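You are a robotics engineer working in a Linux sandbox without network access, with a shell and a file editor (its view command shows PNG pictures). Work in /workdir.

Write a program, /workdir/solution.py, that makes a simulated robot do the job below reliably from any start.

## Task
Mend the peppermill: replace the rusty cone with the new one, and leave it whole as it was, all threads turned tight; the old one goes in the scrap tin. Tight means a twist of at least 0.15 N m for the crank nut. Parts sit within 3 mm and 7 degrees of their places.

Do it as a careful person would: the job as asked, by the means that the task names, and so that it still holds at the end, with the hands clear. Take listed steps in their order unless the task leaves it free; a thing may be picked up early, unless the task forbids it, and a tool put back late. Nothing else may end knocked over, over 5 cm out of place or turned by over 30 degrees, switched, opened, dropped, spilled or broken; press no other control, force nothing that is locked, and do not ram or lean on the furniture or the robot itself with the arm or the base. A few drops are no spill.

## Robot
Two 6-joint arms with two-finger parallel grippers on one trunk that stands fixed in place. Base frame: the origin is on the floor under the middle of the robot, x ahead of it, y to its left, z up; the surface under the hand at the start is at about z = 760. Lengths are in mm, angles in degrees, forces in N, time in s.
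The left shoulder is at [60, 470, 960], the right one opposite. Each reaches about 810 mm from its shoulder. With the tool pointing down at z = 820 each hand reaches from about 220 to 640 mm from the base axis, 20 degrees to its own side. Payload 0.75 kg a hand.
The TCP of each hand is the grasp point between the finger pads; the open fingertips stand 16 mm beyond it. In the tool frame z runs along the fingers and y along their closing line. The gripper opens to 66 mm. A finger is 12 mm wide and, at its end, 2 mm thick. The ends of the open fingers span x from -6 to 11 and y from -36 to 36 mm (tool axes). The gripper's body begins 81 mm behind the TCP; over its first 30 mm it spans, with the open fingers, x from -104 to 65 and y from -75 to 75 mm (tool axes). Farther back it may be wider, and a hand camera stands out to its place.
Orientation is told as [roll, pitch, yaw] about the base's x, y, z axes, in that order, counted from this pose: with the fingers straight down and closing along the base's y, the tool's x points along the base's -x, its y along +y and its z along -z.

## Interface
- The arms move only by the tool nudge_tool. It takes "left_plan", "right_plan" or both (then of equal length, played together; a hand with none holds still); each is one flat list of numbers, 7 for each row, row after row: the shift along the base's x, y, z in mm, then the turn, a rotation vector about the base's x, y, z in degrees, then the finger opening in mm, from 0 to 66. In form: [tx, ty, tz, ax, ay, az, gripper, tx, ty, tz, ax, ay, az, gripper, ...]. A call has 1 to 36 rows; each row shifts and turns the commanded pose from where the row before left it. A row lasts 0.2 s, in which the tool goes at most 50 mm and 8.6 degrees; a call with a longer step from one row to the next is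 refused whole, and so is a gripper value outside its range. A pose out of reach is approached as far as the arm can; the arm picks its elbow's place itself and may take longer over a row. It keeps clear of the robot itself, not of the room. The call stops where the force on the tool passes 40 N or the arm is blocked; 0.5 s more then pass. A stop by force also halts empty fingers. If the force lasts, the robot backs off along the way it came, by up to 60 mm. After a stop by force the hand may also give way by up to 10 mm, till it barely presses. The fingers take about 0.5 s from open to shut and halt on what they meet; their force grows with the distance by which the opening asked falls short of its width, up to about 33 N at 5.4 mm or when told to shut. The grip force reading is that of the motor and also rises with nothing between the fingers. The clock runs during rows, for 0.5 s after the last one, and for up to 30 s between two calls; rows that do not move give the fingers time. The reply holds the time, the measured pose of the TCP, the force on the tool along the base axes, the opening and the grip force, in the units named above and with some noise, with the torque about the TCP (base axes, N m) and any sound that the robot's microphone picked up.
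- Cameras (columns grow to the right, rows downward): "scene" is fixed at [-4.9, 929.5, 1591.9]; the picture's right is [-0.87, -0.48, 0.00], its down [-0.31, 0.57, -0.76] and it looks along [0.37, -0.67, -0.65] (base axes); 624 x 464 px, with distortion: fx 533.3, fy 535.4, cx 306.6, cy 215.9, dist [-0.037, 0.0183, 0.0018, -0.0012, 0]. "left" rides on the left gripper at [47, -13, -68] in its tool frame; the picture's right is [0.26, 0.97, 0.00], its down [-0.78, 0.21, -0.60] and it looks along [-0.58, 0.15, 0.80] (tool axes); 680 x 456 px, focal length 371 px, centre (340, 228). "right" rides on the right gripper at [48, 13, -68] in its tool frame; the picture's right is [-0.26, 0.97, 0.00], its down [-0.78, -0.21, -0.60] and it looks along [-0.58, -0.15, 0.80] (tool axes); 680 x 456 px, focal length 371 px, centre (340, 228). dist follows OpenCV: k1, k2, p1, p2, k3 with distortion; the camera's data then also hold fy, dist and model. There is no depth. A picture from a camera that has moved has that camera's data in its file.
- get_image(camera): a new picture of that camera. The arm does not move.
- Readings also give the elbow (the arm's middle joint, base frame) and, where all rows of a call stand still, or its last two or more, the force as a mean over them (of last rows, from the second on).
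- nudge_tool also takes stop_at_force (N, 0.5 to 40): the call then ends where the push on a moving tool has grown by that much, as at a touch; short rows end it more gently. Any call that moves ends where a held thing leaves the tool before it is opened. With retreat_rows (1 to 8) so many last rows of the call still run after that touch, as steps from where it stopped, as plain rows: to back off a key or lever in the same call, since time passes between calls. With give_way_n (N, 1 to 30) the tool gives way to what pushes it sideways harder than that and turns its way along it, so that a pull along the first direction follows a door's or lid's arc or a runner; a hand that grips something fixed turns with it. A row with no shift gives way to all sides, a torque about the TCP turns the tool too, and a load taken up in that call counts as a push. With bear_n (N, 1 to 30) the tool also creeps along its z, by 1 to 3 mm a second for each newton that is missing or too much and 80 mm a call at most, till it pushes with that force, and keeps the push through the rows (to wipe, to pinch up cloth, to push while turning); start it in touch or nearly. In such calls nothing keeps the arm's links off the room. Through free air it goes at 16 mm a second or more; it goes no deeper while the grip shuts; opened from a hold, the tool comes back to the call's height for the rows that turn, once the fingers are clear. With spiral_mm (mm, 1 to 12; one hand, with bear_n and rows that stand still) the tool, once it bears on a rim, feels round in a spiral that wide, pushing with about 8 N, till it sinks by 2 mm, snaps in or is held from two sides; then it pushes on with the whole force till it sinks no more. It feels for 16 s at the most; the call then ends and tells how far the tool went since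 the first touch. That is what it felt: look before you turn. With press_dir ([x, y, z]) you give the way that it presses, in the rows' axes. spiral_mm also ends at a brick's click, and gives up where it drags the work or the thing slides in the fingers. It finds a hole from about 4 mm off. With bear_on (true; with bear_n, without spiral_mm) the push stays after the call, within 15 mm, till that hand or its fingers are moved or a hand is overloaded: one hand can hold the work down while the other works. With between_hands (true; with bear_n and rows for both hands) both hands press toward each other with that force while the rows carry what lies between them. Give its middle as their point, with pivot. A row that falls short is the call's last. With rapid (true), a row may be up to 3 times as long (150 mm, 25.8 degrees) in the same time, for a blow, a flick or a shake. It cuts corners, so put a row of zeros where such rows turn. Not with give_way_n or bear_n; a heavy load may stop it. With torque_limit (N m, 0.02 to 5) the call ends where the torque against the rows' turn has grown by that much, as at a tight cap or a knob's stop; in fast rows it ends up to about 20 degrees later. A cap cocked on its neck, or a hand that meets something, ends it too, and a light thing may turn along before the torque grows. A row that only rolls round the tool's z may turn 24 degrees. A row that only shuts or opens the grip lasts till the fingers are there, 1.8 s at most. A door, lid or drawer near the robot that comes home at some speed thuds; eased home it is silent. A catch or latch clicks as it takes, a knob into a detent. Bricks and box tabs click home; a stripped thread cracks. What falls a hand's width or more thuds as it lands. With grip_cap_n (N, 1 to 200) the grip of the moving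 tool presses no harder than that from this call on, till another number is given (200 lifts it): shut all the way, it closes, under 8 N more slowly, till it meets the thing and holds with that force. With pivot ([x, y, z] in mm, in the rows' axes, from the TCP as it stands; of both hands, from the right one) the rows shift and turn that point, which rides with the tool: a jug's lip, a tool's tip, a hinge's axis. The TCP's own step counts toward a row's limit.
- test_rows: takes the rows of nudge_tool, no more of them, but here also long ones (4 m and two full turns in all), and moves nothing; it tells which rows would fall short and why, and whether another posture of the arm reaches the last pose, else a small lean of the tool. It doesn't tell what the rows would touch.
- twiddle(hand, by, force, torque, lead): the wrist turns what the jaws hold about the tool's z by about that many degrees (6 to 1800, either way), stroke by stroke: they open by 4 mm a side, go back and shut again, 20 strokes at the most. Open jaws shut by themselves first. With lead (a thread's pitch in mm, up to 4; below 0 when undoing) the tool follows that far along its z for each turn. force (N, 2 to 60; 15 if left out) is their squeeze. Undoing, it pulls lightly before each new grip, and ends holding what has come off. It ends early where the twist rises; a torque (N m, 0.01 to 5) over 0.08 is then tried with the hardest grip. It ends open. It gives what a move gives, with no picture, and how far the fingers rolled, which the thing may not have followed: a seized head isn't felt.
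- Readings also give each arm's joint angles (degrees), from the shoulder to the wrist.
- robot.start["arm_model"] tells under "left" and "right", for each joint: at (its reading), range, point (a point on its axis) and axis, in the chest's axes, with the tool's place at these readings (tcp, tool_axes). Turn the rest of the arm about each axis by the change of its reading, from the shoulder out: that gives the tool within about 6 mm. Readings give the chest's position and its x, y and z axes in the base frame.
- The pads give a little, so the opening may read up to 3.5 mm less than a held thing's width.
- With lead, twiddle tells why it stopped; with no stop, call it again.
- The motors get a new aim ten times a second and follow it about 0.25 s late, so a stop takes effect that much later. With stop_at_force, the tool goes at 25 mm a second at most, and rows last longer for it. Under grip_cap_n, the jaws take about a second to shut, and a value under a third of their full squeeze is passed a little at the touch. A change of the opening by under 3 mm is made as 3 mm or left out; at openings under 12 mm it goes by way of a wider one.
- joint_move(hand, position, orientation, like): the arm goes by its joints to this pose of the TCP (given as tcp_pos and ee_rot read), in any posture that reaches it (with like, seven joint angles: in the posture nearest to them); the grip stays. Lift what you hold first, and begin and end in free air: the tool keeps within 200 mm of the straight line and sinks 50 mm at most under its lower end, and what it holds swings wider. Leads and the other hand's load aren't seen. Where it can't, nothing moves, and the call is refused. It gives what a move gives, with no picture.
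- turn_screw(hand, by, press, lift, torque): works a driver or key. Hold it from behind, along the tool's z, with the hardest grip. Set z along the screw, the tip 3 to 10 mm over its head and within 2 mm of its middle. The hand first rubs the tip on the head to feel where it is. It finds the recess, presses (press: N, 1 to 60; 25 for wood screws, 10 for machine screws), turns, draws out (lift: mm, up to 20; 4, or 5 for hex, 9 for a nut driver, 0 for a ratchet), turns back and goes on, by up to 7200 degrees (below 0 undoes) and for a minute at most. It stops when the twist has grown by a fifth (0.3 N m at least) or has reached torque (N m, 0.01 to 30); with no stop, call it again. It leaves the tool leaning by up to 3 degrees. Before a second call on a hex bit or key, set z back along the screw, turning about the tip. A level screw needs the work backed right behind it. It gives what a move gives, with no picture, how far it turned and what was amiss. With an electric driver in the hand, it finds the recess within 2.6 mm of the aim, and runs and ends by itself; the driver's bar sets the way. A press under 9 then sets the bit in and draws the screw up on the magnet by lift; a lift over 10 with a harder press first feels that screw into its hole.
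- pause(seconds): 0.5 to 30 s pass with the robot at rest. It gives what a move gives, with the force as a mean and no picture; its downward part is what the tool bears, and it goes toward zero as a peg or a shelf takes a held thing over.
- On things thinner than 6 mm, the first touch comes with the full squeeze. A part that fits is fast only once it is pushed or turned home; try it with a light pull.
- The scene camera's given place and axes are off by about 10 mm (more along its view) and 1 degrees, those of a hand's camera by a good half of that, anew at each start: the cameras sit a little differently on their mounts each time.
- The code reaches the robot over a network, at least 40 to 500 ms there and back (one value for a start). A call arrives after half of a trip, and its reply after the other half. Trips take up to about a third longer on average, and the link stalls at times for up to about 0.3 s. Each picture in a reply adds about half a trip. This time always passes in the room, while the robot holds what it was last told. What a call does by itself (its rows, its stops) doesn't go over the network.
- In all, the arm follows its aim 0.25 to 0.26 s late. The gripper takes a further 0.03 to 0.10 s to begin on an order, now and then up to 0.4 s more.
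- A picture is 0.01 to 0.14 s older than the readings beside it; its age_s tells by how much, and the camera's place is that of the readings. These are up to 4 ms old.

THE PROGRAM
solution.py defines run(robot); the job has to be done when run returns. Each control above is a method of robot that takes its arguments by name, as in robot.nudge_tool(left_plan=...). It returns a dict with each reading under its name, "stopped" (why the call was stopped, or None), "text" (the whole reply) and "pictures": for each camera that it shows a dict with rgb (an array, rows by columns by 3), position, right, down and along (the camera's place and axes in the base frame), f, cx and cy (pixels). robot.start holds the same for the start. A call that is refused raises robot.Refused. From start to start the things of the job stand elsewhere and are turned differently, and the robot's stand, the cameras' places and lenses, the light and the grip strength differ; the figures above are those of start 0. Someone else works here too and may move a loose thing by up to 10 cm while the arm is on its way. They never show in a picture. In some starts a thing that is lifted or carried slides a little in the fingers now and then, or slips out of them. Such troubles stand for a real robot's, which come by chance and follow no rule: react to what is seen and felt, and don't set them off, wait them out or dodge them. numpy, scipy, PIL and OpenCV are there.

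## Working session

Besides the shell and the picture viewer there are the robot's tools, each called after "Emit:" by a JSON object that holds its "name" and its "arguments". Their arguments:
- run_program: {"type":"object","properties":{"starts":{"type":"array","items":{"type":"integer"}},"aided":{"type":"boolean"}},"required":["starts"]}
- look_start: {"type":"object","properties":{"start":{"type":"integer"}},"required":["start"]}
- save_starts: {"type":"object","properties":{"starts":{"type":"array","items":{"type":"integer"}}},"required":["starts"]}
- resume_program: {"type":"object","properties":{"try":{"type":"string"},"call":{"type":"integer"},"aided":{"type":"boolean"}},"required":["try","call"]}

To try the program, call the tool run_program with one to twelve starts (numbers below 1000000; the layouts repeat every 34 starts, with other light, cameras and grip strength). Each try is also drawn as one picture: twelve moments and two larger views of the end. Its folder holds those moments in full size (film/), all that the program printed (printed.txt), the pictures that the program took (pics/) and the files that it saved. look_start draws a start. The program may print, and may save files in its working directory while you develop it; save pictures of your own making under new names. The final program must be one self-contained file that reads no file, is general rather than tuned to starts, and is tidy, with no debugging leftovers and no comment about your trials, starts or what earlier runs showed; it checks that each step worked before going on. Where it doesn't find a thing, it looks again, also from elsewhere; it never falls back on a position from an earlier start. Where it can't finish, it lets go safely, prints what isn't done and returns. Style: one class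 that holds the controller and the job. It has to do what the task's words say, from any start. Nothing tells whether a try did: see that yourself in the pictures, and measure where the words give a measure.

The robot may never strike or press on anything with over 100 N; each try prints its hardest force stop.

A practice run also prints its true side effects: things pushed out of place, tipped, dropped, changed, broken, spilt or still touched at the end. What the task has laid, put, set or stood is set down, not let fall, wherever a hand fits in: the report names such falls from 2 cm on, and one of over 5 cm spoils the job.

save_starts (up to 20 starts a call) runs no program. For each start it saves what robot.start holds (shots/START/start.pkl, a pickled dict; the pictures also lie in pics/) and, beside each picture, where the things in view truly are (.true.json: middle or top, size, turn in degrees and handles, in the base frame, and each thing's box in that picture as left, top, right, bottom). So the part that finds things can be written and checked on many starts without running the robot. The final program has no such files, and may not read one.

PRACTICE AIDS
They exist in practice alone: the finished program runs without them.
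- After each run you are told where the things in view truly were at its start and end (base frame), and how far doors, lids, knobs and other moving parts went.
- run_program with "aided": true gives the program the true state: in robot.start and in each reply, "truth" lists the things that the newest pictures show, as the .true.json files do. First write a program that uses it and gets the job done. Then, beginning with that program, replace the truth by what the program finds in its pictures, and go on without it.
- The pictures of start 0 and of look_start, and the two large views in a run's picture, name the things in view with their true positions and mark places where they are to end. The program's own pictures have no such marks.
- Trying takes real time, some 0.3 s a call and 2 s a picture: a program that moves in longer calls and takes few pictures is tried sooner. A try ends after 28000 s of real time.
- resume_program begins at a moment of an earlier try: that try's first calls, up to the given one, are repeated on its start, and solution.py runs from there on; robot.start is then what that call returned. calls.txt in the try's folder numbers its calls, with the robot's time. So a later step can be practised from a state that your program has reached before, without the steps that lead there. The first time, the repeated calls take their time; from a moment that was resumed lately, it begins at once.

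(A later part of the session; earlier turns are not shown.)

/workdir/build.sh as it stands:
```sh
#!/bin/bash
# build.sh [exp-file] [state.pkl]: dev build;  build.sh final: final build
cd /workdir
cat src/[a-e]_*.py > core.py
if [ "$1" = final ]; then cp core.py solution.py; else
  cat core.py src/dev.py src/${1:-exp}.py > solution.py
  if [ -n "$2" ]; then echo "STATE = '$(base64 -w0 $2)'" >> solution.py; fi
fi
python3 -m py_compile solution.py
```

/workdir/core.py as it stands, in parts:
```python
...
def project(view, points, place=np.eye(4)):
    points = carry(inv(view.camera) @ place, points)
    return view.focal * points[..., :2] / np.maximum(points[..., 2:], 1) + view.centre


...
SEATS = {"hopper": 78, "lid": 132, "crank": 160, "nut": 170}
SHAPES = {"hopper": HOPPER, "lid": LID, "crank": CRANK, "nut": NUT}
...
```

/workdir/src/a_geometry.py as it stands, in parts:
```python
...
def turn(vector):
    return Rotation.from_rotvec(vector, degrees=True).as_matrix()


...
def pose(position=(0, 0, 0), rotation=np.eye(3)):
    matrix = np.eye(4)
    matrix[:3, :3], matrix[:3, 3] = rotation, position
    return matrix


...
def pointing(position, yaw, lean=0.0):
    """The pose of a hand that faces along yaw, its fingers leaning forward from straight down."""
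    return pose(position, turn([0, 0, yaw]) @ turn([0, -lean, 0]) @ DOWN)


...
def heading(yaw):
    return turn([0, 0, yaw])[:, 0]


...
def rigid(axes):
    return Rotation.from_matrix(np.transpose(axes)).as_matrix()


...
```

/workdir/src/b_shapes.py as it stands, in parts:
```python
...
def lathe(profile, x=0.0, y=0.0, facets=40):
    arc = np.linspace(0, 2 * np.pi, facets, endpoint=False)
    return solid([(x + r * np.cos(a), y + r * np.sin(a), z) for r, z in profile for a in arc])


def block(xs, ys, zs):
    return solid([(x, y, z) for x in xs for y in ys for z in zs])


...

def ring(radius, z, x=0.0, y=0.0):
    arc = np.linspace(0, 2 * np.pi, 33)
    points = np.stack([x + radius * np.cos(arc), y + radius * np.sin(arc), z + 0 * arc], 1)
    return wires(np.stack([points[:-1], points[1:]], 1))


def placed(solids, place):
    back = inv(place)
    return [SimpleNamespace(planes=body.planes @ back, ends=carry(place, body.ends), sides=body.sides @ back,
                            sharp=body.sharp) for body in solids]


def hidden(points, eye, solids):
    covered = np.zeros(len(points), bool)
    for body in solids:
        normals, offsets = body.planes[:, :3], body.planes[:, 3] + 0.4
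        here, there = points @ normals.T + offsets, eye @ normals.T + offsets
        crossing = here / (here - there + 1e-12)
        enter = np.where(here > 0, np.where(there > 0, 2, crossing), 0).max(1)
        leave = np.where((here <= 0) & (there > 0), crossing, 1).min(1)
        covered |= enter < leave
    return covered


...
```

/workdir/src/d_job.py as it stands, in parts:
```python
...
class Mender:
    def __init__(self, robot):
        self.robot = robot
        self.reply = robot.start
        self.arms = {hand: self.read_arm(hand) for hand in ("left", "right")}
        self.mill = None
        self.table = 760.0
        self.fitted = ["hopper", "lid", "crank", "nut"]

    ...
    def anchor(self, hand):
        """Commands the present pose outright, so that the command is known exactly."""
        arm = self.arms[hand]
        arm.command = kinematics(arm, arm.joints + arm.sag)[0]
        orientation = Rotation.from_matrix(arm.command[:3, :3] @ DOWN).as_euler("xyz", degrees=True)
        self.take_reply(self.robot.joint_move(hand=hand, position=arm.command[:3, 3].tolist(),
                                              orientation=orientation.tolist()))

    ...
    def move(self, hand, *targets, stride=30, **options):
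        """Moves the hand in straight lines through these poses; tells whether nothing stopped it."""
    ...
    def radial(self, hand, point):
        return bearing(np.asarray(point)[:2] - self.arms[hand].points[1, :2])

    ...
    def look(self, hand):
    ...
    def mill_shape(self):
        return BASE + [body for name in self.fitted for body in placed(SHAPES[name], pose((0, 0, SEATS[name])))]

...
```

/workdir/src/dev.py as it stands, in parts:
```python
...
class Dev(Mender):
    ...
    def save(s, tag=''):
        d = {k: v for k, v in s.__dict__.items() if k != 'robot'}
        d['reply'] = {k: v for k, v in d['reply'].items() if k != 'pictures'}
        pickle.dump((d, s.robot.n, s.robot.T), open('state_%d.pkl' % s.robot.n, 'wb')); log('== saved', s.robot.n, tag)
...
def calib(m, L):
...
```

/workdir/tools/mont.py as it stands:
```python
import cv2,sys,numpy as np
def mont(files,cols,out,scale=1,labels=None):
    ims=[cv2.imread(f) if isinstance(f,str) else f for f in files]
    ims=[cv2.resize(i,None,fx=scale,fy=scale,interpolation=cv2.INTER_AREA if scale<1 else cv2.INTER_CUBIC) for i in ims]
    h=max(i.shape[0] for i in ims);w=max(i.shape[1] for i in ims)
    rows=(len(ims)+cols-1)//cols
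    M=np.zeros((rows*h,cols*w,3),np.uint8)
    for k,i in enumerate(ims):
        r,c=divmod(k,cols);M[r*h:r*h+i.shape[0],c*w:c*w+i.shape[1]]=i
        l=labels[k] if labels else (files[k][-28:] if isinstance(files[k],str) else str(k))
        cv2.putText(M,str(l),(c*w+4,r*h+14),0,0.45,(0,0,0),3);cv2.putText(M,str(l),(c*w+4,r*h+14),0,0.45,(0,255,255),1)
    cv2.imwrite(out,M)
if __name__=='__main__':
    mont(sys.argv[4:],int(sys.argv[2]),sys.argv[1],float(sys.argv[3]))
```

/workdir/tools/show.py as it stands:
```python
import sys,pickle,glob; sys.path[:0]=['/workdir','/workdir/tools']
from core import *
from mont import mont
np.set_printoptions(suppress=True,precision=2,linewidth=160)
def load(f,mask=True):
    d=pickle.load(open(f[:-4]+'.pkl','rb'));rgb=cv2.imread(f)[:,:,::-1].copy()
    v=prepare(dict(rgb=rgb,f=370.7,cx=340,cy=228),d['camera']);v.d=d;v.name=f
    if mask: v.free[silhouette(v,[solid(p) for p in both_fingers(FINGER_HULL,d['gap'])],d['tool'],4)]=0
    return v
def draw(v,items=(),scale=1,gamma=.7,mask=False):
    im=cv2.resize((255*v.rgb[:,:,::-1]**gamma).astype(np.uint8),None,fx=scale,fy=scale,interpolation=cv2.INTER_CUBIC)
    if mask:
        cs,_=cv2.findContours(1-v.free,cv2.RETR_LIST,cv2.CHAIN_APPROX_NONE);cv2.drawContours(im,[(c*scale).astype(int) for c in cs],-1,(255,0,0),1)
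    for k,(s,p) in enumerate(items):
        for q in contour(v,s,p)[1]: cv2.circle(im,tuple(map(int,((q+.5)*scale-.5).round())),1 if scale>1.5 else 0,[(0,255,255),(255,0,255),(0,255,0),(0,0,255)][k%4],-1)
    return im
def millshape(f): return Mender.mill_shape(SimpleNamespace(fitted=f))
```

View /workdir/v/a.png

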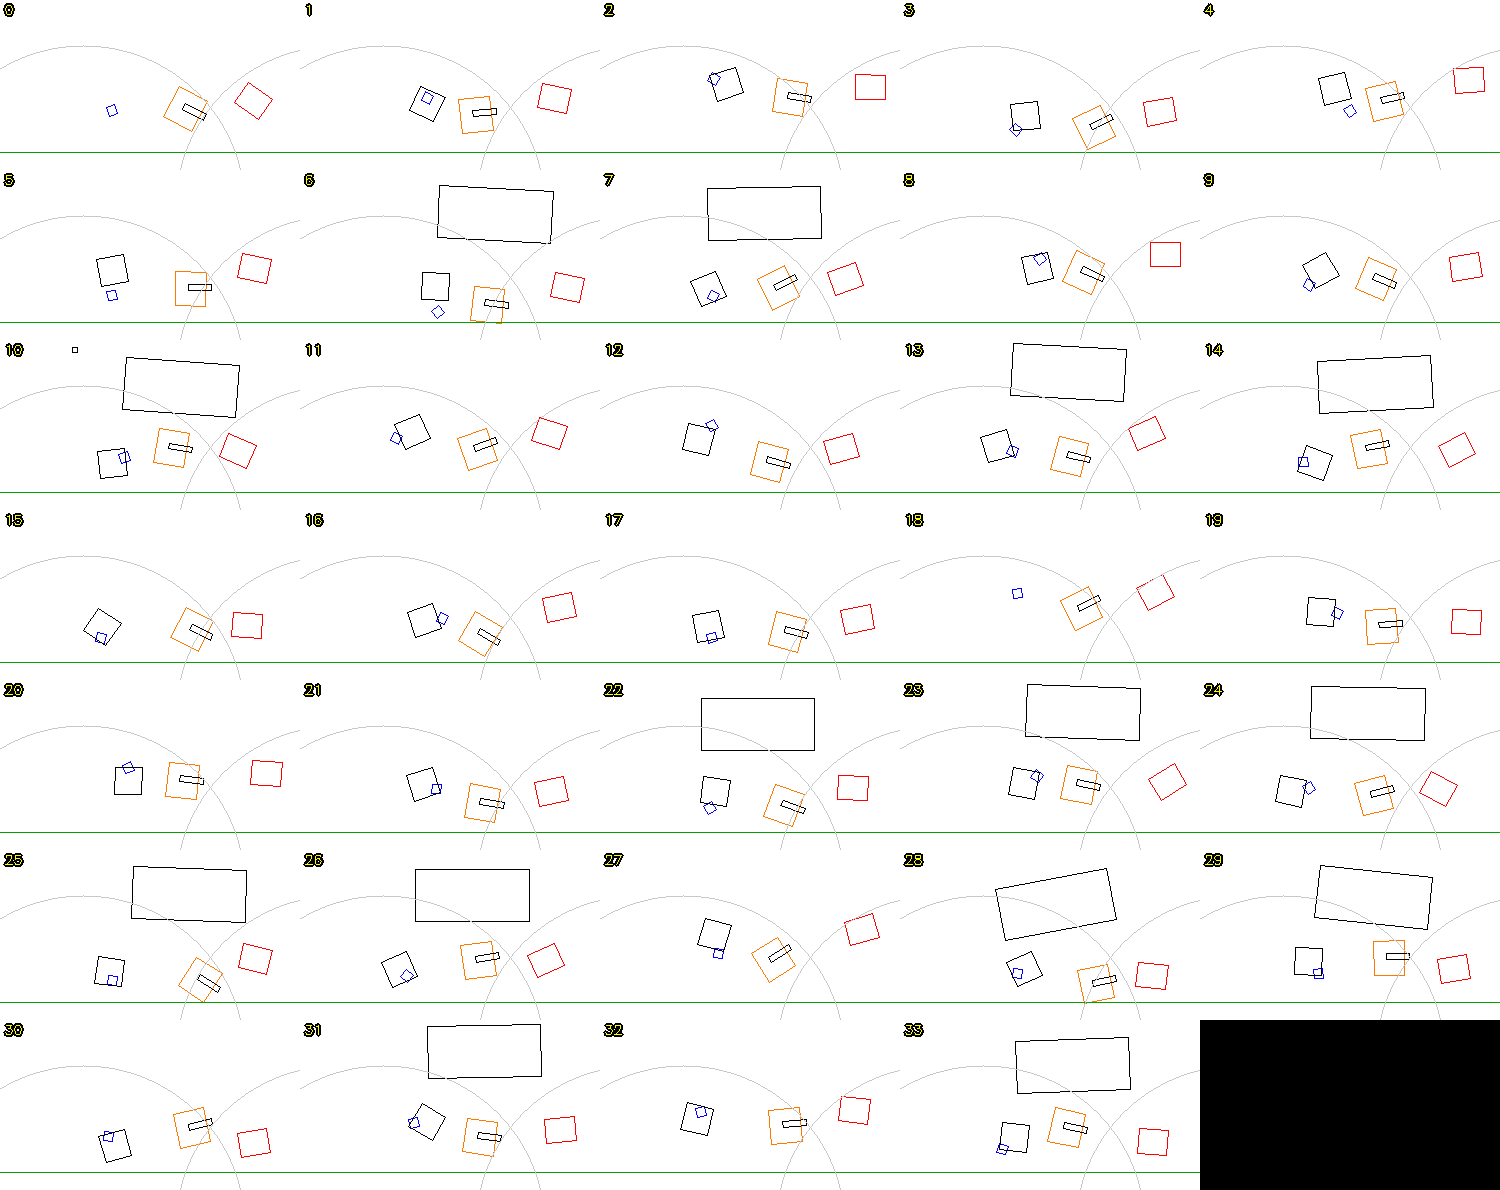

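```bash
cd /workdir; python3 - <<'E'
import re
s=open('src/a_geometry.py').read()
s=s.replace('''    return Rotation.from_rotvec(vector, degrees=True).as_matrix()''','''    return cv2.Rodrigues(np.radians(np.asarray(vector, float)))[0]''')
open('src/a_geometry.py','w').write(s)
E
cat > src/c_models.py <<'E'
# The hand. Finger corners are in the tool's axes, y counted outward from the finger's inner face.

OPEN = 66.0
PINCH = 10.0
MOUNT = {"left": pose((47.5, -12.5, -67.9), rigid([[0.256, 0.9667, 0], [-0.7757, 0.2053, -0.5967],
                                                    [-0.5769, 0.1527, 0.8025]])),
         "right": pose((47.5, 12.5, -67.9), rigid([[-0.256, 0.9667, 0], [-0.7757, -0.2053, -0.5967],
                                                   [-0.5769, -0.1527, 0.8025]]))}
FINGER_EDGES = np.array([[[8.55, 0.1, 16], [-1.95, 0, 16]], [[9.3, 2.2, 11.7], [13.8, 14.4, -12.8]],
                         [[-3, 0.3, 13], [-14.95, 3.6, -20]]])
FINGER_HULL = np.array([[8.55, 0, 16], [-1.95, 0, 16], [19, 29, -42], [-28, 7, -56], [17, 3.6, -42],
                        [-26, 50, -50], [23, 40, -30]])
FINGER_SKIN = np.array([(3 + side * (6 + 0.25 * back), share * (2 + 0.45 * back), 16 - back)
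                        for back in range(0, 96, 8) for side in (-1, 0, 1) for share in (0, 1)])
BODY_SKIN = np.array([(x, y, z) for x in np.linspace(-104, 65, 9) for y in np.linspace(-75, 75, 8) for z in (-81, -111)]
                     + [(x, y, -55) for x in (35, 65) for y in (-30, 0, 30)]
                     + [(*55 * heading(yaw)[:2], z) for yaw in range(0, 360, 30) for z in (-140, -175, -210)])

# The arm: the distance from wrist to TCP, the longest useful stretch from shoulder to wrist, each joint's
# friction play, and the smallest step that it follows.

WRIST = 200.0
STRETCH = 590.0
PLAY = np.array([0.25, 0.65, 0.4, 0.08, 0.12, 0.2])
LEAST_STEP = np.array([0.12, 0.2, 0.3, 0.02, 0.02, 0.1])


def both_fingers(points, gap):
    return [points * [1, side, 1] + [0, side * gap / 2, 0] for side in (-1, 1)]


def hand_skin(gap):
    """Points on the hand, and the room that each of them needs."""
    points = np.vstack([*both_fingers(FINGER_SKIN, gap), BODY_SKIN])
    return points, np.minimum(0.15 * (16 - points[:, 2]), 10)


# The mill stands on its origin with x along the crank; each part has its origin under its own middle.

BASE = [block((-56.8, 56.8), (-56.8, 56.8), (0, 7.5)), block((-49.8, 49.8), (-49.8, 49.8), (6.5, 71.5)),
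        block((-54.4, 54.4), (-54.4, 54.4), (70, 76.8)), lathe([(21.5, 78), (21.5, 81.8), (19.5, 84)]),
        lathe([(5, 84), (5, 161)], facets=24), block((-3.5, 3.5), (-3.5, 3.5), (161, 169)),
        lathe([(2.9, 170), (2.9, 181.3), (1.8, 183)], facets=24)]
BASE += [ring(3, 78.5, x, y) for x in (-43, 43) for y in (-43, 43)]
PIN_TOP = 183
BOARD = [block((-50, 50), (-50, 50), (0, 10)), lathe([(4.5, 10), (4.5, 22)], facets=16)]
TIN = [block((-55, 55), (-45, 45), (0, 25))]

CONE = [lathe([(16.5, 0), (16.2, 11), (9.6, 24.4)]), lathe([(9.1, 24.4), (9.1, 38)]), ring(5.4, 38)]
HOPPER = [lathe([(26.5, 0), (26.5, 39)]), lathe([(26.5, 37.3), (30.05, 41), (30.05, 60)]), ring(26.95, 60)]
LID = [lathe([(31, 5.7), (31, 8.5), (10, 15.7)]), lathe([(10, 15.7), (10, 28)]), ring(5.5, 28),
       lathe([(26.5, 0), (26.5, 6)])]
CRANK = [block((-9.95, 9.95), (-9.95, 9.95), (0, 10)), block((9.9, 74.5), (-5.9, 5.9), (0.5, 4.6)),
         lathe([(6.4, 5.3), (10.75, 11.2), (10.75, 30.3), (6.1, 34.8)], 66), ring(5.5, 10, sides=4)]
NUT = [lathe([(11.75, 0), (11.75, 14.2), (7.8, 18.6), (2, 20.2)])]


def part(shape, seat, width, hold, steps, tilts):
    """seat is its height on the mill; it is held at the height hold, where it is width wide; on its way down
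    the shaft it passes the steps; tilts are those at which it can rest on the table."""
    return SimpleNamespace(shape=shape, seat=seat, width=width, hold=hold, steps=steps, tilts=tilts,
                           corners=np.unique(np.vstack([body.ends[:, 0] for body in shape]), axis=0))


PARTS = {"nut": part(NUT, 170, 24, 10.5, (183,), (0, 90)),
         "crank": part(CRANK, 160, 20, 8.5, (183, 170), (0, 88, -88)),
         "lid": part(LID, 132, 20, 23.5, (183, 170, 161, 138), (0, 137, 180)),
         "hopper": part(HOPPER, 78, 60, 48, (122, 84), (0, 87, 180)),
         "old cone": part(CONE, 84, 18, 31.5, (), (0, 105)),
         "new cone": part(CONE, 84, 18, 31.5, (183, 170, 161), (0, 105))}


E
python3 - <<'E'
s=open('/workdir/src/b_shapes.py').read()
s=s.replace('''def ring(radius, z, x=0.0, y=0.0):
    arc = np.linspace(0, 2 * np.pi, 33)
''','''def ring(radius, z, x=0.0, y=0.0, sides=32):
    arc = np.linspace(0, 2 * np.pi, sides + 1) + np.pi / 4
''')
s=s.replace('''def hidden(points''','''def distances(points, solids):
    """No more than each point's distance from the nearest solid; below zero inside one."""
    return np.min([(points @ body.planes[:, :3].T + body.planes[:, 3]).max(1)
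                   for body in solids if len(body.planes) > 1], axis=0)


def hidden(points''')
open('/workdir/src/b_shapes.py','w').write(s)
s=open('/workdir/src/d_job.py').read()
s=s.replace('''self.fitted = ["hopper", "lid", "crank", "nut"]''','''self.fitted = ["old cone", "hopper", "lid", "crank", "nut"]''')
s=s.replace('''placed(SHAPES[name], pose((0, 0, SEATS[name])))]''','''placed(PARTS[name].shape, pose((0, 0, PARTS[name].seat)))]''')
open('/workdir/src/d_job.py','w').write(s)
E
cat > src/exp.py <<'E'
def exp(m, L):
    R = 'right'
    m.anchor(R); m.move(R, pointing((300, -330, 1070), 0)); m.anchor(L)
    for x, y, z, yaw, lean in [(330, 560, 1060, 0, -20), (330, 340, 1060, 0, -20), (330, 120, 1060, 0, -20), (270, 40, 1040, -75, 0)]:
        m.move(L, pointing((x, y, z), yaw, lean), stride=45); m.look(L)
    calib(m, L); m.save('calib')
    t = m.robot.T['new cone']; c = np.array(t['centre']) + np.append(m.mill[:2, 3] - m.robot.T['brass hopper']['centre'][:2], 0); r = m.radial(L, c)
    m.move(L, pointing(c + [0, 0, 230] - 30 * heading(r), r), stride=45)
    m.move(L, pointing(c + [0, 0, 140] - 30 * heading(r), r), stride=45); m.look(L)
    if norm(c[:2] - m.mill[:2, 3]) > 170 and c[0] < 490: m.move(L, pointing(c + [0, 0, 60], r), stride=45); m.look(L)
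    m.move(R, pointing((370, -200, 1020), 20, -10), stride=45); m.look(R)
    pickle.dump(m.robot.T, open('truth.pkl', 'wb'))
E
./build.sh exp
```

```text
(no output)
```

Emit:
{"name": "run_program", "arguments": {"starts": [0,2,4,5,6,9,11,25], "aided": true}}

```text
start 0: the program ran to its end; ended at 41 s after 31 calls; force stops 0; side effects: none; picture: runs/012_start0/film.png
truly, at the start (base frame, mm): peppermill middle [426.0, 93.0, 851.0], turned -118.0 degrees; new cone middle [420.0, 365.0, 789.0], turned -161.0 degrees; brass hopper middle [431.0, 90.0, 868.0], turned -118.0 degrees; hopper lid middle [431.0, 90.0, 906.0], turned -118.0 degrees; mill crank middle [415.0, 60.0, 938.0], turned -118.0 degrees; crank nut middle [431.0, 90.0, 940.0], turned -118.0 degrees; scrap top [457.0, -158.0, 764.0], turned -125.0 degrees; scrap tin middle [457.0, -158.0, 772.0], turned -125.0 degrees; tea towel middle [500.0, 909.0, 761.0], its own corners [[375.0, 1145.0, 761.0], [326.0, 725.0, 761.0], [617.0, 682.0, 767.0], [668.0, 1099.0, 761.0]], 100% lying open
truly, at the end (base frame, mm): peppermill middle [426.0, 93.0, 851.0], turned -118.0 degrees; new cone middle [420.0, 365.0, 789.0], turned -161.0 degrees; brass hopper middle [431.0, 90.0, 868.0], turned -118.0 degrees; hopper lid middle [431.0, 90.0, 906.0], turned -118.0 degrees; scrap top [457.0, -158.0, 764.0], turned -125.0 degrees; spares board middle [400.0, 325.0, 771.0], turned -98.0 degrees; scrap tin middle [457.0, -158.0, 772.0], turned -125.0 degrees; peppermill leaflet middle [714.0, 63.0, 893.0], turned -93.0 degrees

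start 2: the program crashed; ended at 43 s after 26 calls; force stops 0; side effects: none; picture: runs/012_start2/film.png
truly, at the start (base frame, mm): peppermill middle [469.0, 76.0, 851.0], turned -99.0 degrees; new cone middle [538.0, 358.0, 789.0], turned -33.0 degrees; brass hopper middle [475.0, 75.0, 868.0], turned -99.0 degrees; hopper lid middle [475.0, 75.0, 906.0], turned -99.0 degrees; mill crank middle [469.0, 42.0, 938.0], turned -99.0 degrees; crank nut middle [475.0, 75.0, 940.0], turned -99.0 degrees; scrap top [507.0, -222.0, 764.0], turned -91.0 degrees; scrap tin middle [507.0, -222.0, 772.0], turned -91.0 degrees; spares board middle [518.0, 311.0, 771.0], turned -72.0 degrees
truly, at the end (base frame, mm): peppermill middle [469.0, 76.0, 851.0], turned -99.0 degrees; new cone middle [538.0, 358.0, 789.0], turned -33.0 degrees; brass hopper middle [475.0, 75.0, 868.0], turned -99.0 degrees; hopper lid middle [475.0, 75.0, 906.0], turned -99.0 degrees; mill crank middle [469.0, 42.0, 938.0], turned -99.0 degrees; crank nut middle [475.0, 75.0, 940.0], turned -99.0 degrees; scrap top [507.0, -222.0, 764.0], turned -91.0 degrees; spares board middle [518.0, 311.0, 771.0], turned -72.0 degrees; scrap tin middle [507.0, -222.0, 772.0], turned -91.0 degrees; nutcracker middle [789.0, 428.0, 789.0], turned -70.0 degrees; peppermill leaflet middle [760.0, 59.0, 893.0], turned -87.0 degrees
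Traceback (most recent call last):
  File "solution.py", line 580, in run
    try: exp(m, 'left')
         ~~~^^^^^^^^^^^
  File "solution.py", line 624, in exp
    m.move(L, pointing(c + [0, 0, 140] - 30 * heading(r), r), stride=45); m.look(L)
    ~~~~~~^^^^^^^^^^^^^^^^^^^^^^^^^^^^^^^^^^^^^^^^^^^^^^^^^^^^^^^^^^^^^^
  File "solution.py", line 466, in move
    return self.follow(hand, path, **options)
           ~~~~~~~~~~~^^^^^^^^^^^^^^^^^^^^^^^
  File "solution.py", line 426, in follow
    return self.send(hand, commands + commands[-1:], **options)
           ~~~~~~~~~^^^^^^^^^^^^^^^^^^^^^^^^^^^^^^^^^^^^^^^^^^^
  File "solution.py", line 436, in send
    self.take_reply(self.robot.nudge_tool(**{hand + "_plan": plan}, **options))
                    ~~~~~~~~~~~~~~~~~~~~~^^^^^^^^^^^^^^^^^^^^^^^^^^^^^^^^^^^^^
  File "solution.py", line 552, in f
    r = getattr(s.r, k)(**a); s.n += 1; s.tr(r)
Refused: row 1 steps farther than a row can; nothing moved

start 4: the program ran to its end; ended at 39 s after 29 calls; force stops 0; side effects: none; picture: runs/012_start4/film.png
truly, at the start (base frame, mm): peppermill middle [454.0, 97.0, 851.0], turned -77.0 degrees; new cone middle [419.0, 223.0, 774.0], turned 125.0 degrees; brass hopper middle [460.0, 98.0, 868.0], turned -77.0 degrees; hopper lid middle [460.0, 98.0, 906.0], turned -77.0 degrees; mill crank middle [467.0, 66.0, 938.0], turned -77.0 degrees; crank nut middle [460.0, 98.0, 940.0], turned -77.0 degrees; scrap top [533.0, -218.0, 764.0], turned -87.0 degrees; spares board middle [501.0, 281.0, 771.0], turned -76.0 degrees; scrap tin middle [533.0, -218.0, 772.0], turned -87.0 degrees
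truly, at the end (base frame, mm): peppermill middle [454.0, 97.0, 851.0], turned -77.0 degrees; new cone middle [419.0, 223.0, 774.0], turned 125.0 degrees; brass hopper middle [460.0, 98.0, 868.0], turned -77.0 degrees; hopper lid middle [460.0, 98.0, 906.0], turned -77.0 degrees; mill crank middle [467.0, 66.0, 938.0], turned -77.0 degrees; scrap top [533.0, -218.0, 764.0], turned -87.0 degrees; spares board middle [501.0, 281.0, 771.0], turned -76.0 degrees; scrap tin middle [533.0, -218.0, 772.0], turned -87.0 degrees; peppermill leaflet middle [767.0, 19.0, 893.0], turned -92.0 degrees

start 5: the program ran to its end; ended at 38 s after 31 calls; force stops 0; side effects: none; picture: runs/012_start5/film.png
truly, at the start (base frame, mm): peppermill middle [389.0, 73.0, 851.0], turned -91.0 degrees; new cone middle [366.0, 365.0, 774.0], turned -82.0 degrees; brass hopper middle [395.0, 73.0, 868.0], turned -91.0 degrees; hopper lid middle [395.0, 73.0, 906.0], turned -91.0 degrees; mill crank middle [395.0, 39.0, 938.0], turned -91.0 degrees; crank nut middle [395.0, 73.0, 940.0], turned -91.0 degrees; scrap top [465.0, -162.0, 764.0], turned -102.0 degrees; scrap tin middle [465.0, -162.0, 772.0], turned -102.0 degrees; spares board middle [458.0, 363.0, 771.0], turned -80.0 degrees
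truly, at the end (base frame, mm): peppermill middle [389.0, 73.0, 851.0], turned -91.0 degrees; new cone middle [366.0, 365.0, 774.0], turned -82.0 degrees; hopper lid middle [395.0, 73.0, 906.0], turned -91.0 degrees; mill crank middle [395.0, 39.0, 938.0], turned -91.0 degrees; crank nut middle [395.0, 73.0, 940.0], turned -91.0 degrees; scrap top [465.0, -162.0, 764.0], turned -102.0 degrees; spares board middle [458.0, 363.0, 771.0], turned -80.0 degrees; scrap tin middle [465.0, -162.0, 772.0], turned -102.0 degrees; peppermill leaflet middle [712.0, 140.0, 893.0], turned -87.0 degrees; nutcracker middle [742.0, 477.0, 789.0], turned -83.0 degrees

start 6: the program ran to its end; ended at 47 s after 31 calls; force stops 0; side effects: none; picture: runs/012_start6/film.png
truly, at the start (base frame, mm): peppermill middle [331.0, 85.0, 851.0], turned -96.0 degrees; new cone middle [305.0, 269.0, 774.0], turned 41.0 degrees; brass hopper middle [337.0, 84.0, 868.0], turned -96.0 degrees; hopper lid middle [337.0, 84.0, 906.0], turned -96.0 degrees; mill crank middle [334.0, 51.0, 938.0], turned -96.0 degrees; crank nut middle [337.0, 84.0, 940.0], turned -96.0 degrees; scrap top [395.0, -211.0, 764.0], turned -101.0 degrees; scrap tin middle [395.0, -211.0, 772.0], turned -101.0 degrees; spares board middle [398.0, 279.0, 771.0], turned -93.0 degrees; peppermill leaflet middle [664.0, 57.0, 893.0], turned -93.0 degrees
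truly, at the end (base frame, mm): peppermill middle [331.0, 85.0, 851.0], turned -96.0 degrees; new cone middle [305.0, 269.0, 774.0], turned 41.0 degrees; brass hopper middle [337.0, 84.0, 868.0], turned -96.0 degrees; hopper lid middle [337.0, 84.0, 906.0], turned -96.0 degrees; mill crank middle [334.0, 51.0, 938.0], turned -96.0 degrees; crank nut middle [337.0, 84.0, 940.0], turned -96.0 degrees; scrap top [395.0, -211.0, 764.0], turned -101.0 degrees; spares board middle [398.0, 279.0, 771.0], turned -93.0 degrees; scrap tin middle [395.0, -211.0, 772.0], turned -101.0 degrees; peppermill leaflet middle [664.0, 57.0, 893.0], turned -93.0 degrees

start 9: the program ran to its end; ended at 53 s after 31 calls; force stops 0; side effects: none; picture: runs/012_start9/film.png
truly, at the start (base frame, mm): peppermill middle [426.0, 128.0, 851.0], turned -113.0 degrees; new cone middle [405.0, 375.0, 785.0], turned 58.0 degrees; brass hopper middle [432.0, 126.0, 868.0], turned -113.0 degrees; hopper lid middle [432.0, 126.0, 906.0], turned -113.0 degrees; mill crank middle [419.0, 95.0, 938.0], turned -113.0 degrees; crank nut middle [432.0, 126.0, 940.0], turned -113.0 degrees; scrap top [470.0, -204.0, 764.0], turned -81.0 degrees; spares board middle [458.0, 333.0, 771.0], turned -61.0 degrees; scrap tin middle [470.0, -204.0, 772.0], turned -81.0 degrees
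truly, at the end (base frame, mm): peppermill middle [426.0, 128.0, 851.0], turned -113.0 degrees; new cone middle [405.0, 375.0, 785.0], turned 58.0 degrees; scrap top [470.0, -204.0, 764.0], turned -81.0 degrees; spares board middle [458.0, 333.0, 771.0], turned -61.0 degrees; scrap tin middle [470.0, -204.0, 772.0], turned -81.0 degrees; nutcracker middle [757.0, 443.0, 789.0], turned -83.0 degrees; peppermill leaflet middle [705.0, 19.0, 893.0], turned -85.0 degrees

start 11: the program ran to its end; ended at 52 s after 31 calls; force stops 0; side effects: none; picture: runs/012_start11/film.png
truly, at the start (base frame, mm): peppermill middle [424.0, 123.0, 851.0], turned -70.0 degrees; new cone middle [466.0, 423.0, 784.0], turned -118.0 degrees; brass hopper middle [430.0, 126.0, 868.0], turned -70.0 degrees; hopper lid middle [430.0, 126.0, 906.0], turned -70.0 degrees; mill crank middle [442.0, 94.0, 938.0], turned -70.0 degrees; crank nut middle [430.0, 126.0, 940.0], turned -70.0 degrees; scrap top [484.0, -143.0, 764.0], turned -109.0 degrees; spares board middle [490.0, 364.0, 771.0], turned -67.0 degrees; scrap tin middle [484.0, -143.0, 772.0], turned -109.0 degrees
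truly, at the end (base frame, mm): peppermill middle [424.0, 123.0, 851.0], turned -70.0 degrees; new cone middle [466.0, 423.0, 784.0], turned -118.0 degrees; brass hopper middle [430.0, 126.0, 868.0], turned -70.0 degrees; hopper lid middle [430.0, 126.0, 906.0], turned -70.0 degrees; mill crank middle [442.0, 94.0, 938.0], turned -70.0 degrees; crank nut middle [430.0, 126.0, 940.0], turned -70.0 degrees; scrap top [484.0, -143.0, 764.0], turned -109.0 degrees; spares board middle [490.0, 364.0, 771.0], turned -67.0 degrees; scrap tin middle [484.0, -143.0, 772.0], turned -109.0 degrees; peppermill leaflet middle [767.0, 141.0, 893.0], turned -92.0 degrees; nutcracker middle [836.0, 511.0, 789.0], turned -82.0 degrees

start 25: the program ran to its end; ended at 39 s after 31 calls; force stops 0; side effects: none; picture: runs/012_start25/film.png
truly, at the start (base frame, mm): peppermill middle [349.0, 38.0, 851.0], turned -123.0 degrees; new cone middle [346.0, 362.0, 789.0], turned -97.0 degrees; brass hopper middle [354.0, 35.0, 868.0], turned -123.0 degrees; hopper lid middle [354.0, 35.0, 906.0], turned -123.0 degrees; mill crank middle [336.0, 6.0, 938.0], turned -123.0 degrees; crank nut middle [354.0, 35.0, 940.0], turned -123.0 degrees; scrap top [427.0, -166.0, 764.0], turned -104.0 degrees; scrap tin middle [427.0, -166.0, 772.0], turned -104.0 degrees; spares board middle [379.0, 373.0, 771.0], turned -97.0 degrees; peppermill leaflet middle [666.0, 79.0, 893.0], turned -92.0 degrees
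truly, at the end (base frame, mm): peppermill middle [349.0, 38.0, 851.0], turned -123.0 degrees; new cone middle [346.0, 362.0, 789.0], turned -97.0 degrees; brass hopper middle [354.0, 35.0, 868.0], turned -123.0 degrees; hopper lid middle [354.0, 35.0, 906.0], turned -123.0 degrees; mill crank middle [336.0, 6.0, 938.0], turned -123.0 degrees; crank nut middle [354.0, 35.0, 940.0], turned -123.0 degrees; scrap top [427.0, -166.0, 764.0], turned -104.0 degrees; spares board middle [379.0, 373.0, 771.0], turned -97.0 degrees; scrap tin middle [427.0, -166.0, 772.0], turned -104.0 degrees; peppermill leaflet middle [666.0, 79.0, 893.0], turned -92.0 degrees
```

```bash
cd /workdir; for d in $(ls -d runs/* | tail -8); do echo $d; cat $d/log.txt | grep -v saved | cut -c1-200; done
```

```text
runs/012_start0
fingers 0.8254662847873969 [-2.   5.2  4.5  0.1  0.  -0.8]
sc 0.50 [ 0.  -0.1  0.2 -0.9 -1.2  1.5] [435.8  91.8 759.4] -118.09013350217649 [1.4 0.7 0.8 0.1 0.3 0.2]
runs/012_start11
fingers 0.8066616670435182 [-5.3  1.3 -4.8 -0.4  0.3 -0.3]
sc 0.58 [ 0.   0.5  0.1 -6.  -1.5  0.1] [446.3 140.9 757.8] -68.04341743941391 [2.9 2.2 0.7 0.6 1.1 0.3]
runs/012_start2
fingers 0.8400463228072406 [-2.   2.3  1.6 -0.2  0.2  0. ]
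sc 0.55 [-0.   0.2  0.1 -1.9  0.1 -2.9] [477.7  79.5 759.9] -98.74051105584394 [0.3 1.1 0.7 0.2 0.1 0.2]
runs/012_start25
fingers 0.777829535624693 [ 2.3 -5.5 -2.7  0.2 -0.1 -0.5]
sc 0.48 [-0.   0.2  0.2  0.2 -1.4 -1.9] [357.4  34.7 759. ] -122.44065481203394 [0.7 0.5 0.3 0.1 0.3 0.3]
runs/012_start4
fingers 0.8428427691508431 [-1.5  2.3 -5.8 -0.2  0.1 -0.4]
sc 0.58 [-0.  -0.   0.3  3.  -0.2 -0.6] [452.6  88.4 759.1] -77.67623330921134 [1.  0.3 0.6 0.2 0.2 0.1]
runs/012_start5
fingers 0.8044059741746322 [-4.9 -0.5  9.9 -0.  -0.2 -0.9]
sc 0.53 [ 0.   0.1  0.1  1.4  3.2 -1.9] [381.2  69.5 760.2] -91.25491271574599 [0.3 0.4 0.9 0.3 0.1 0.1]
runs/012_start6
fingers 0.8035431227646702 [-6.1  4.1 11.8 -0.1  0.  -0.6]
sc 0.52 [ 0.  -0.1  0.1  2.3 -1.8 -2.3] [338.   78.3 759.9] -96.48952242079996 [0.4 0.5 0.6 0.2 0.2 0.1]
runs/012_start9
fingers 0.8059467943355464 [ 1.1  1.4  8.4 -0.1 -0.4 -0. ]
sc 0.49 [ 0.  -0.1  0.   3.   0.2 -5. ] [425.9 118.2 759.9] -113.65025173219547 [1.5 0.7 0.5 0.1 0.2 0.2]
```

```bash
cd /workdir; ls runs/012_start25/v*.png | xargs -n1 basename | tr '\n' ' '; python3 - <<'E'
import sys,glob;sys.path.insert(0,'tools')
from mont import mont
f=[]
for s in (25,2,6,11):
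    g=sorted(glob.glob(f'runs/012_start{s}/v*.png'));f+=g[:4]
mont(f,4,'v/a.png',.55)
E
```

```text
v005.png v007.png v009.png v011.png v015.png v016.png v018.png v020.png v022.png v024.png v027.png v029.png v031.png 
```

View /workdir/v/a.png

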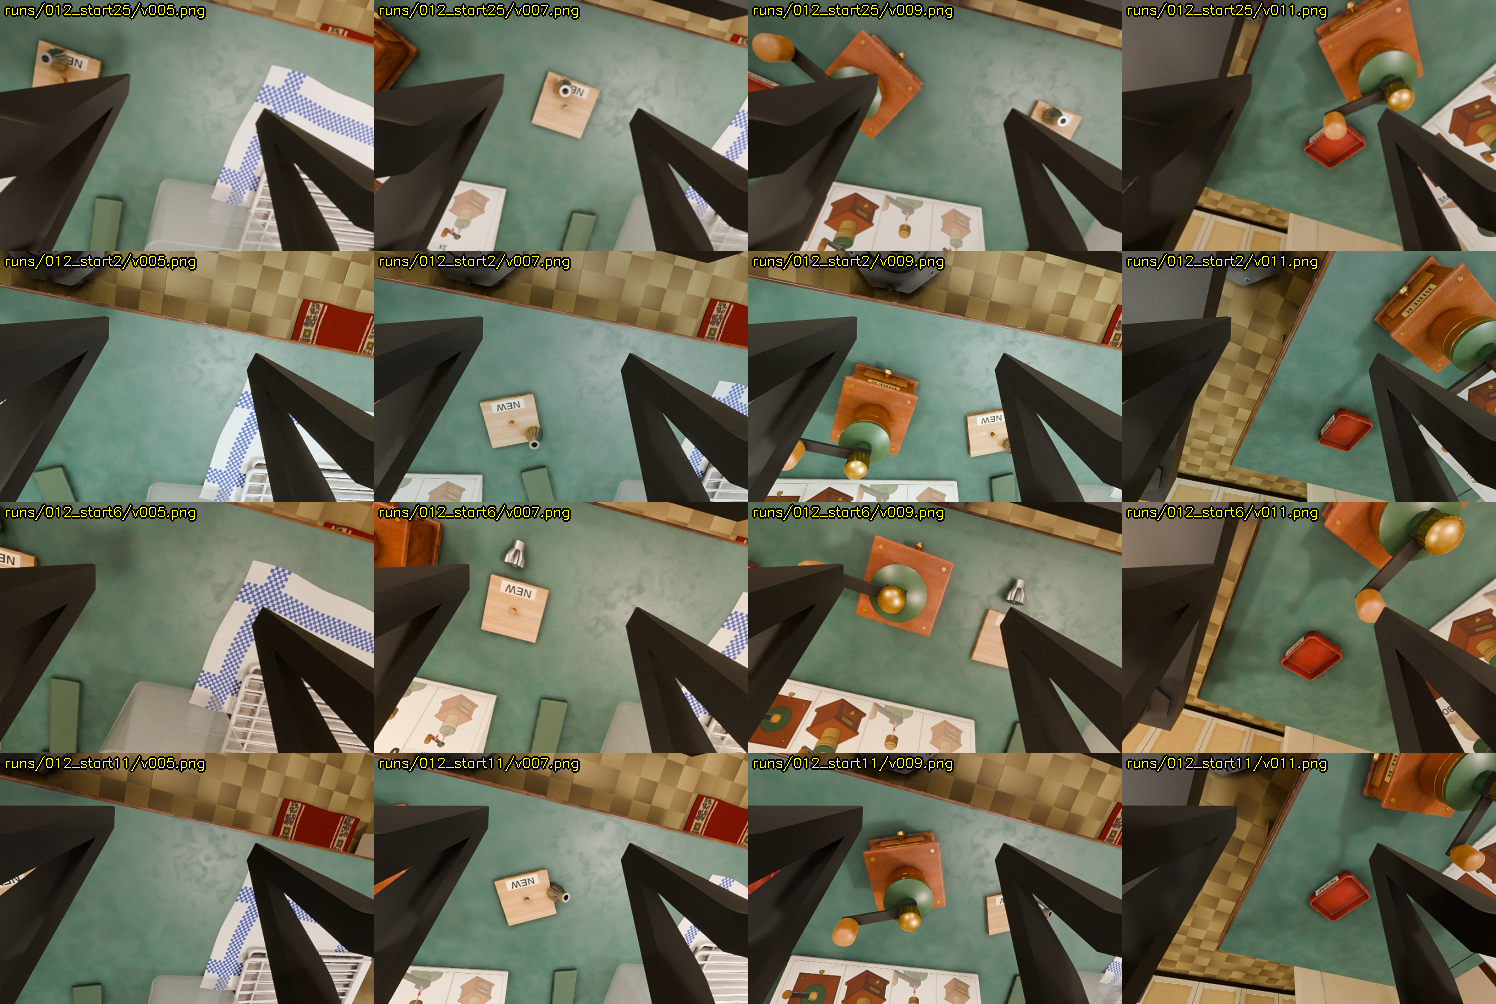

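```bash
cd /workdir; cat > /tmp/z.py <<'E'
import sys; sys.path.insert(0,'/workdir/tools')
from show import *
ims=[]
for s in (0,25,4,5,6,9,11):
    g=sorted(glob.glob(f'runs/012_start{s}/v*.png'));v=load(g[-2]);T=v.d['truth'];c=np.array(T['new cone']['centre'])+np.append(v.d['mill'][:2,3]-T['brass hopper']['centre'][:2],0)
    q=project(v,c).astype(int);im=cv2.copyMakeBorder(draw(v,gamma=.9),100,100,100,100,0);r=85 if s!=4 else 60
    ims.append(cv2.resize(im[q[1]+100-r:q[1]+100+r,q[0]+100-r:q[0]+100+r],(360,360),interpolation=cv2.INTER_CUBIC));print(s,T['new cone']['tilt'],T['new cone']['foot_top_z'])
v=load(g[-1]);q=project(v,T['scrap tin']['centre']).astype(int);im=cv2.copyMakeBorder(draw(v,gamma=.9),100,100,100,100,0);r=100
ims.append(cv2.resize(im[q[1]+100-r:q[1]+100+r,q[0]+100-r:q[0]+100+r],(360,360)))
mont(ims,4,'v/a.png')
E
python3 /tmp/z.py
```

```text
0 0 [770.0, 808.0]
25 0 [770.0, 808.0]
4 104 [746.0, 802.0]
5 105 [749.0, 799.0]
6 105 [749.0, 799.0]
9 29 [757.0, 813.0]
11 27 [757.0, 812.0]
```

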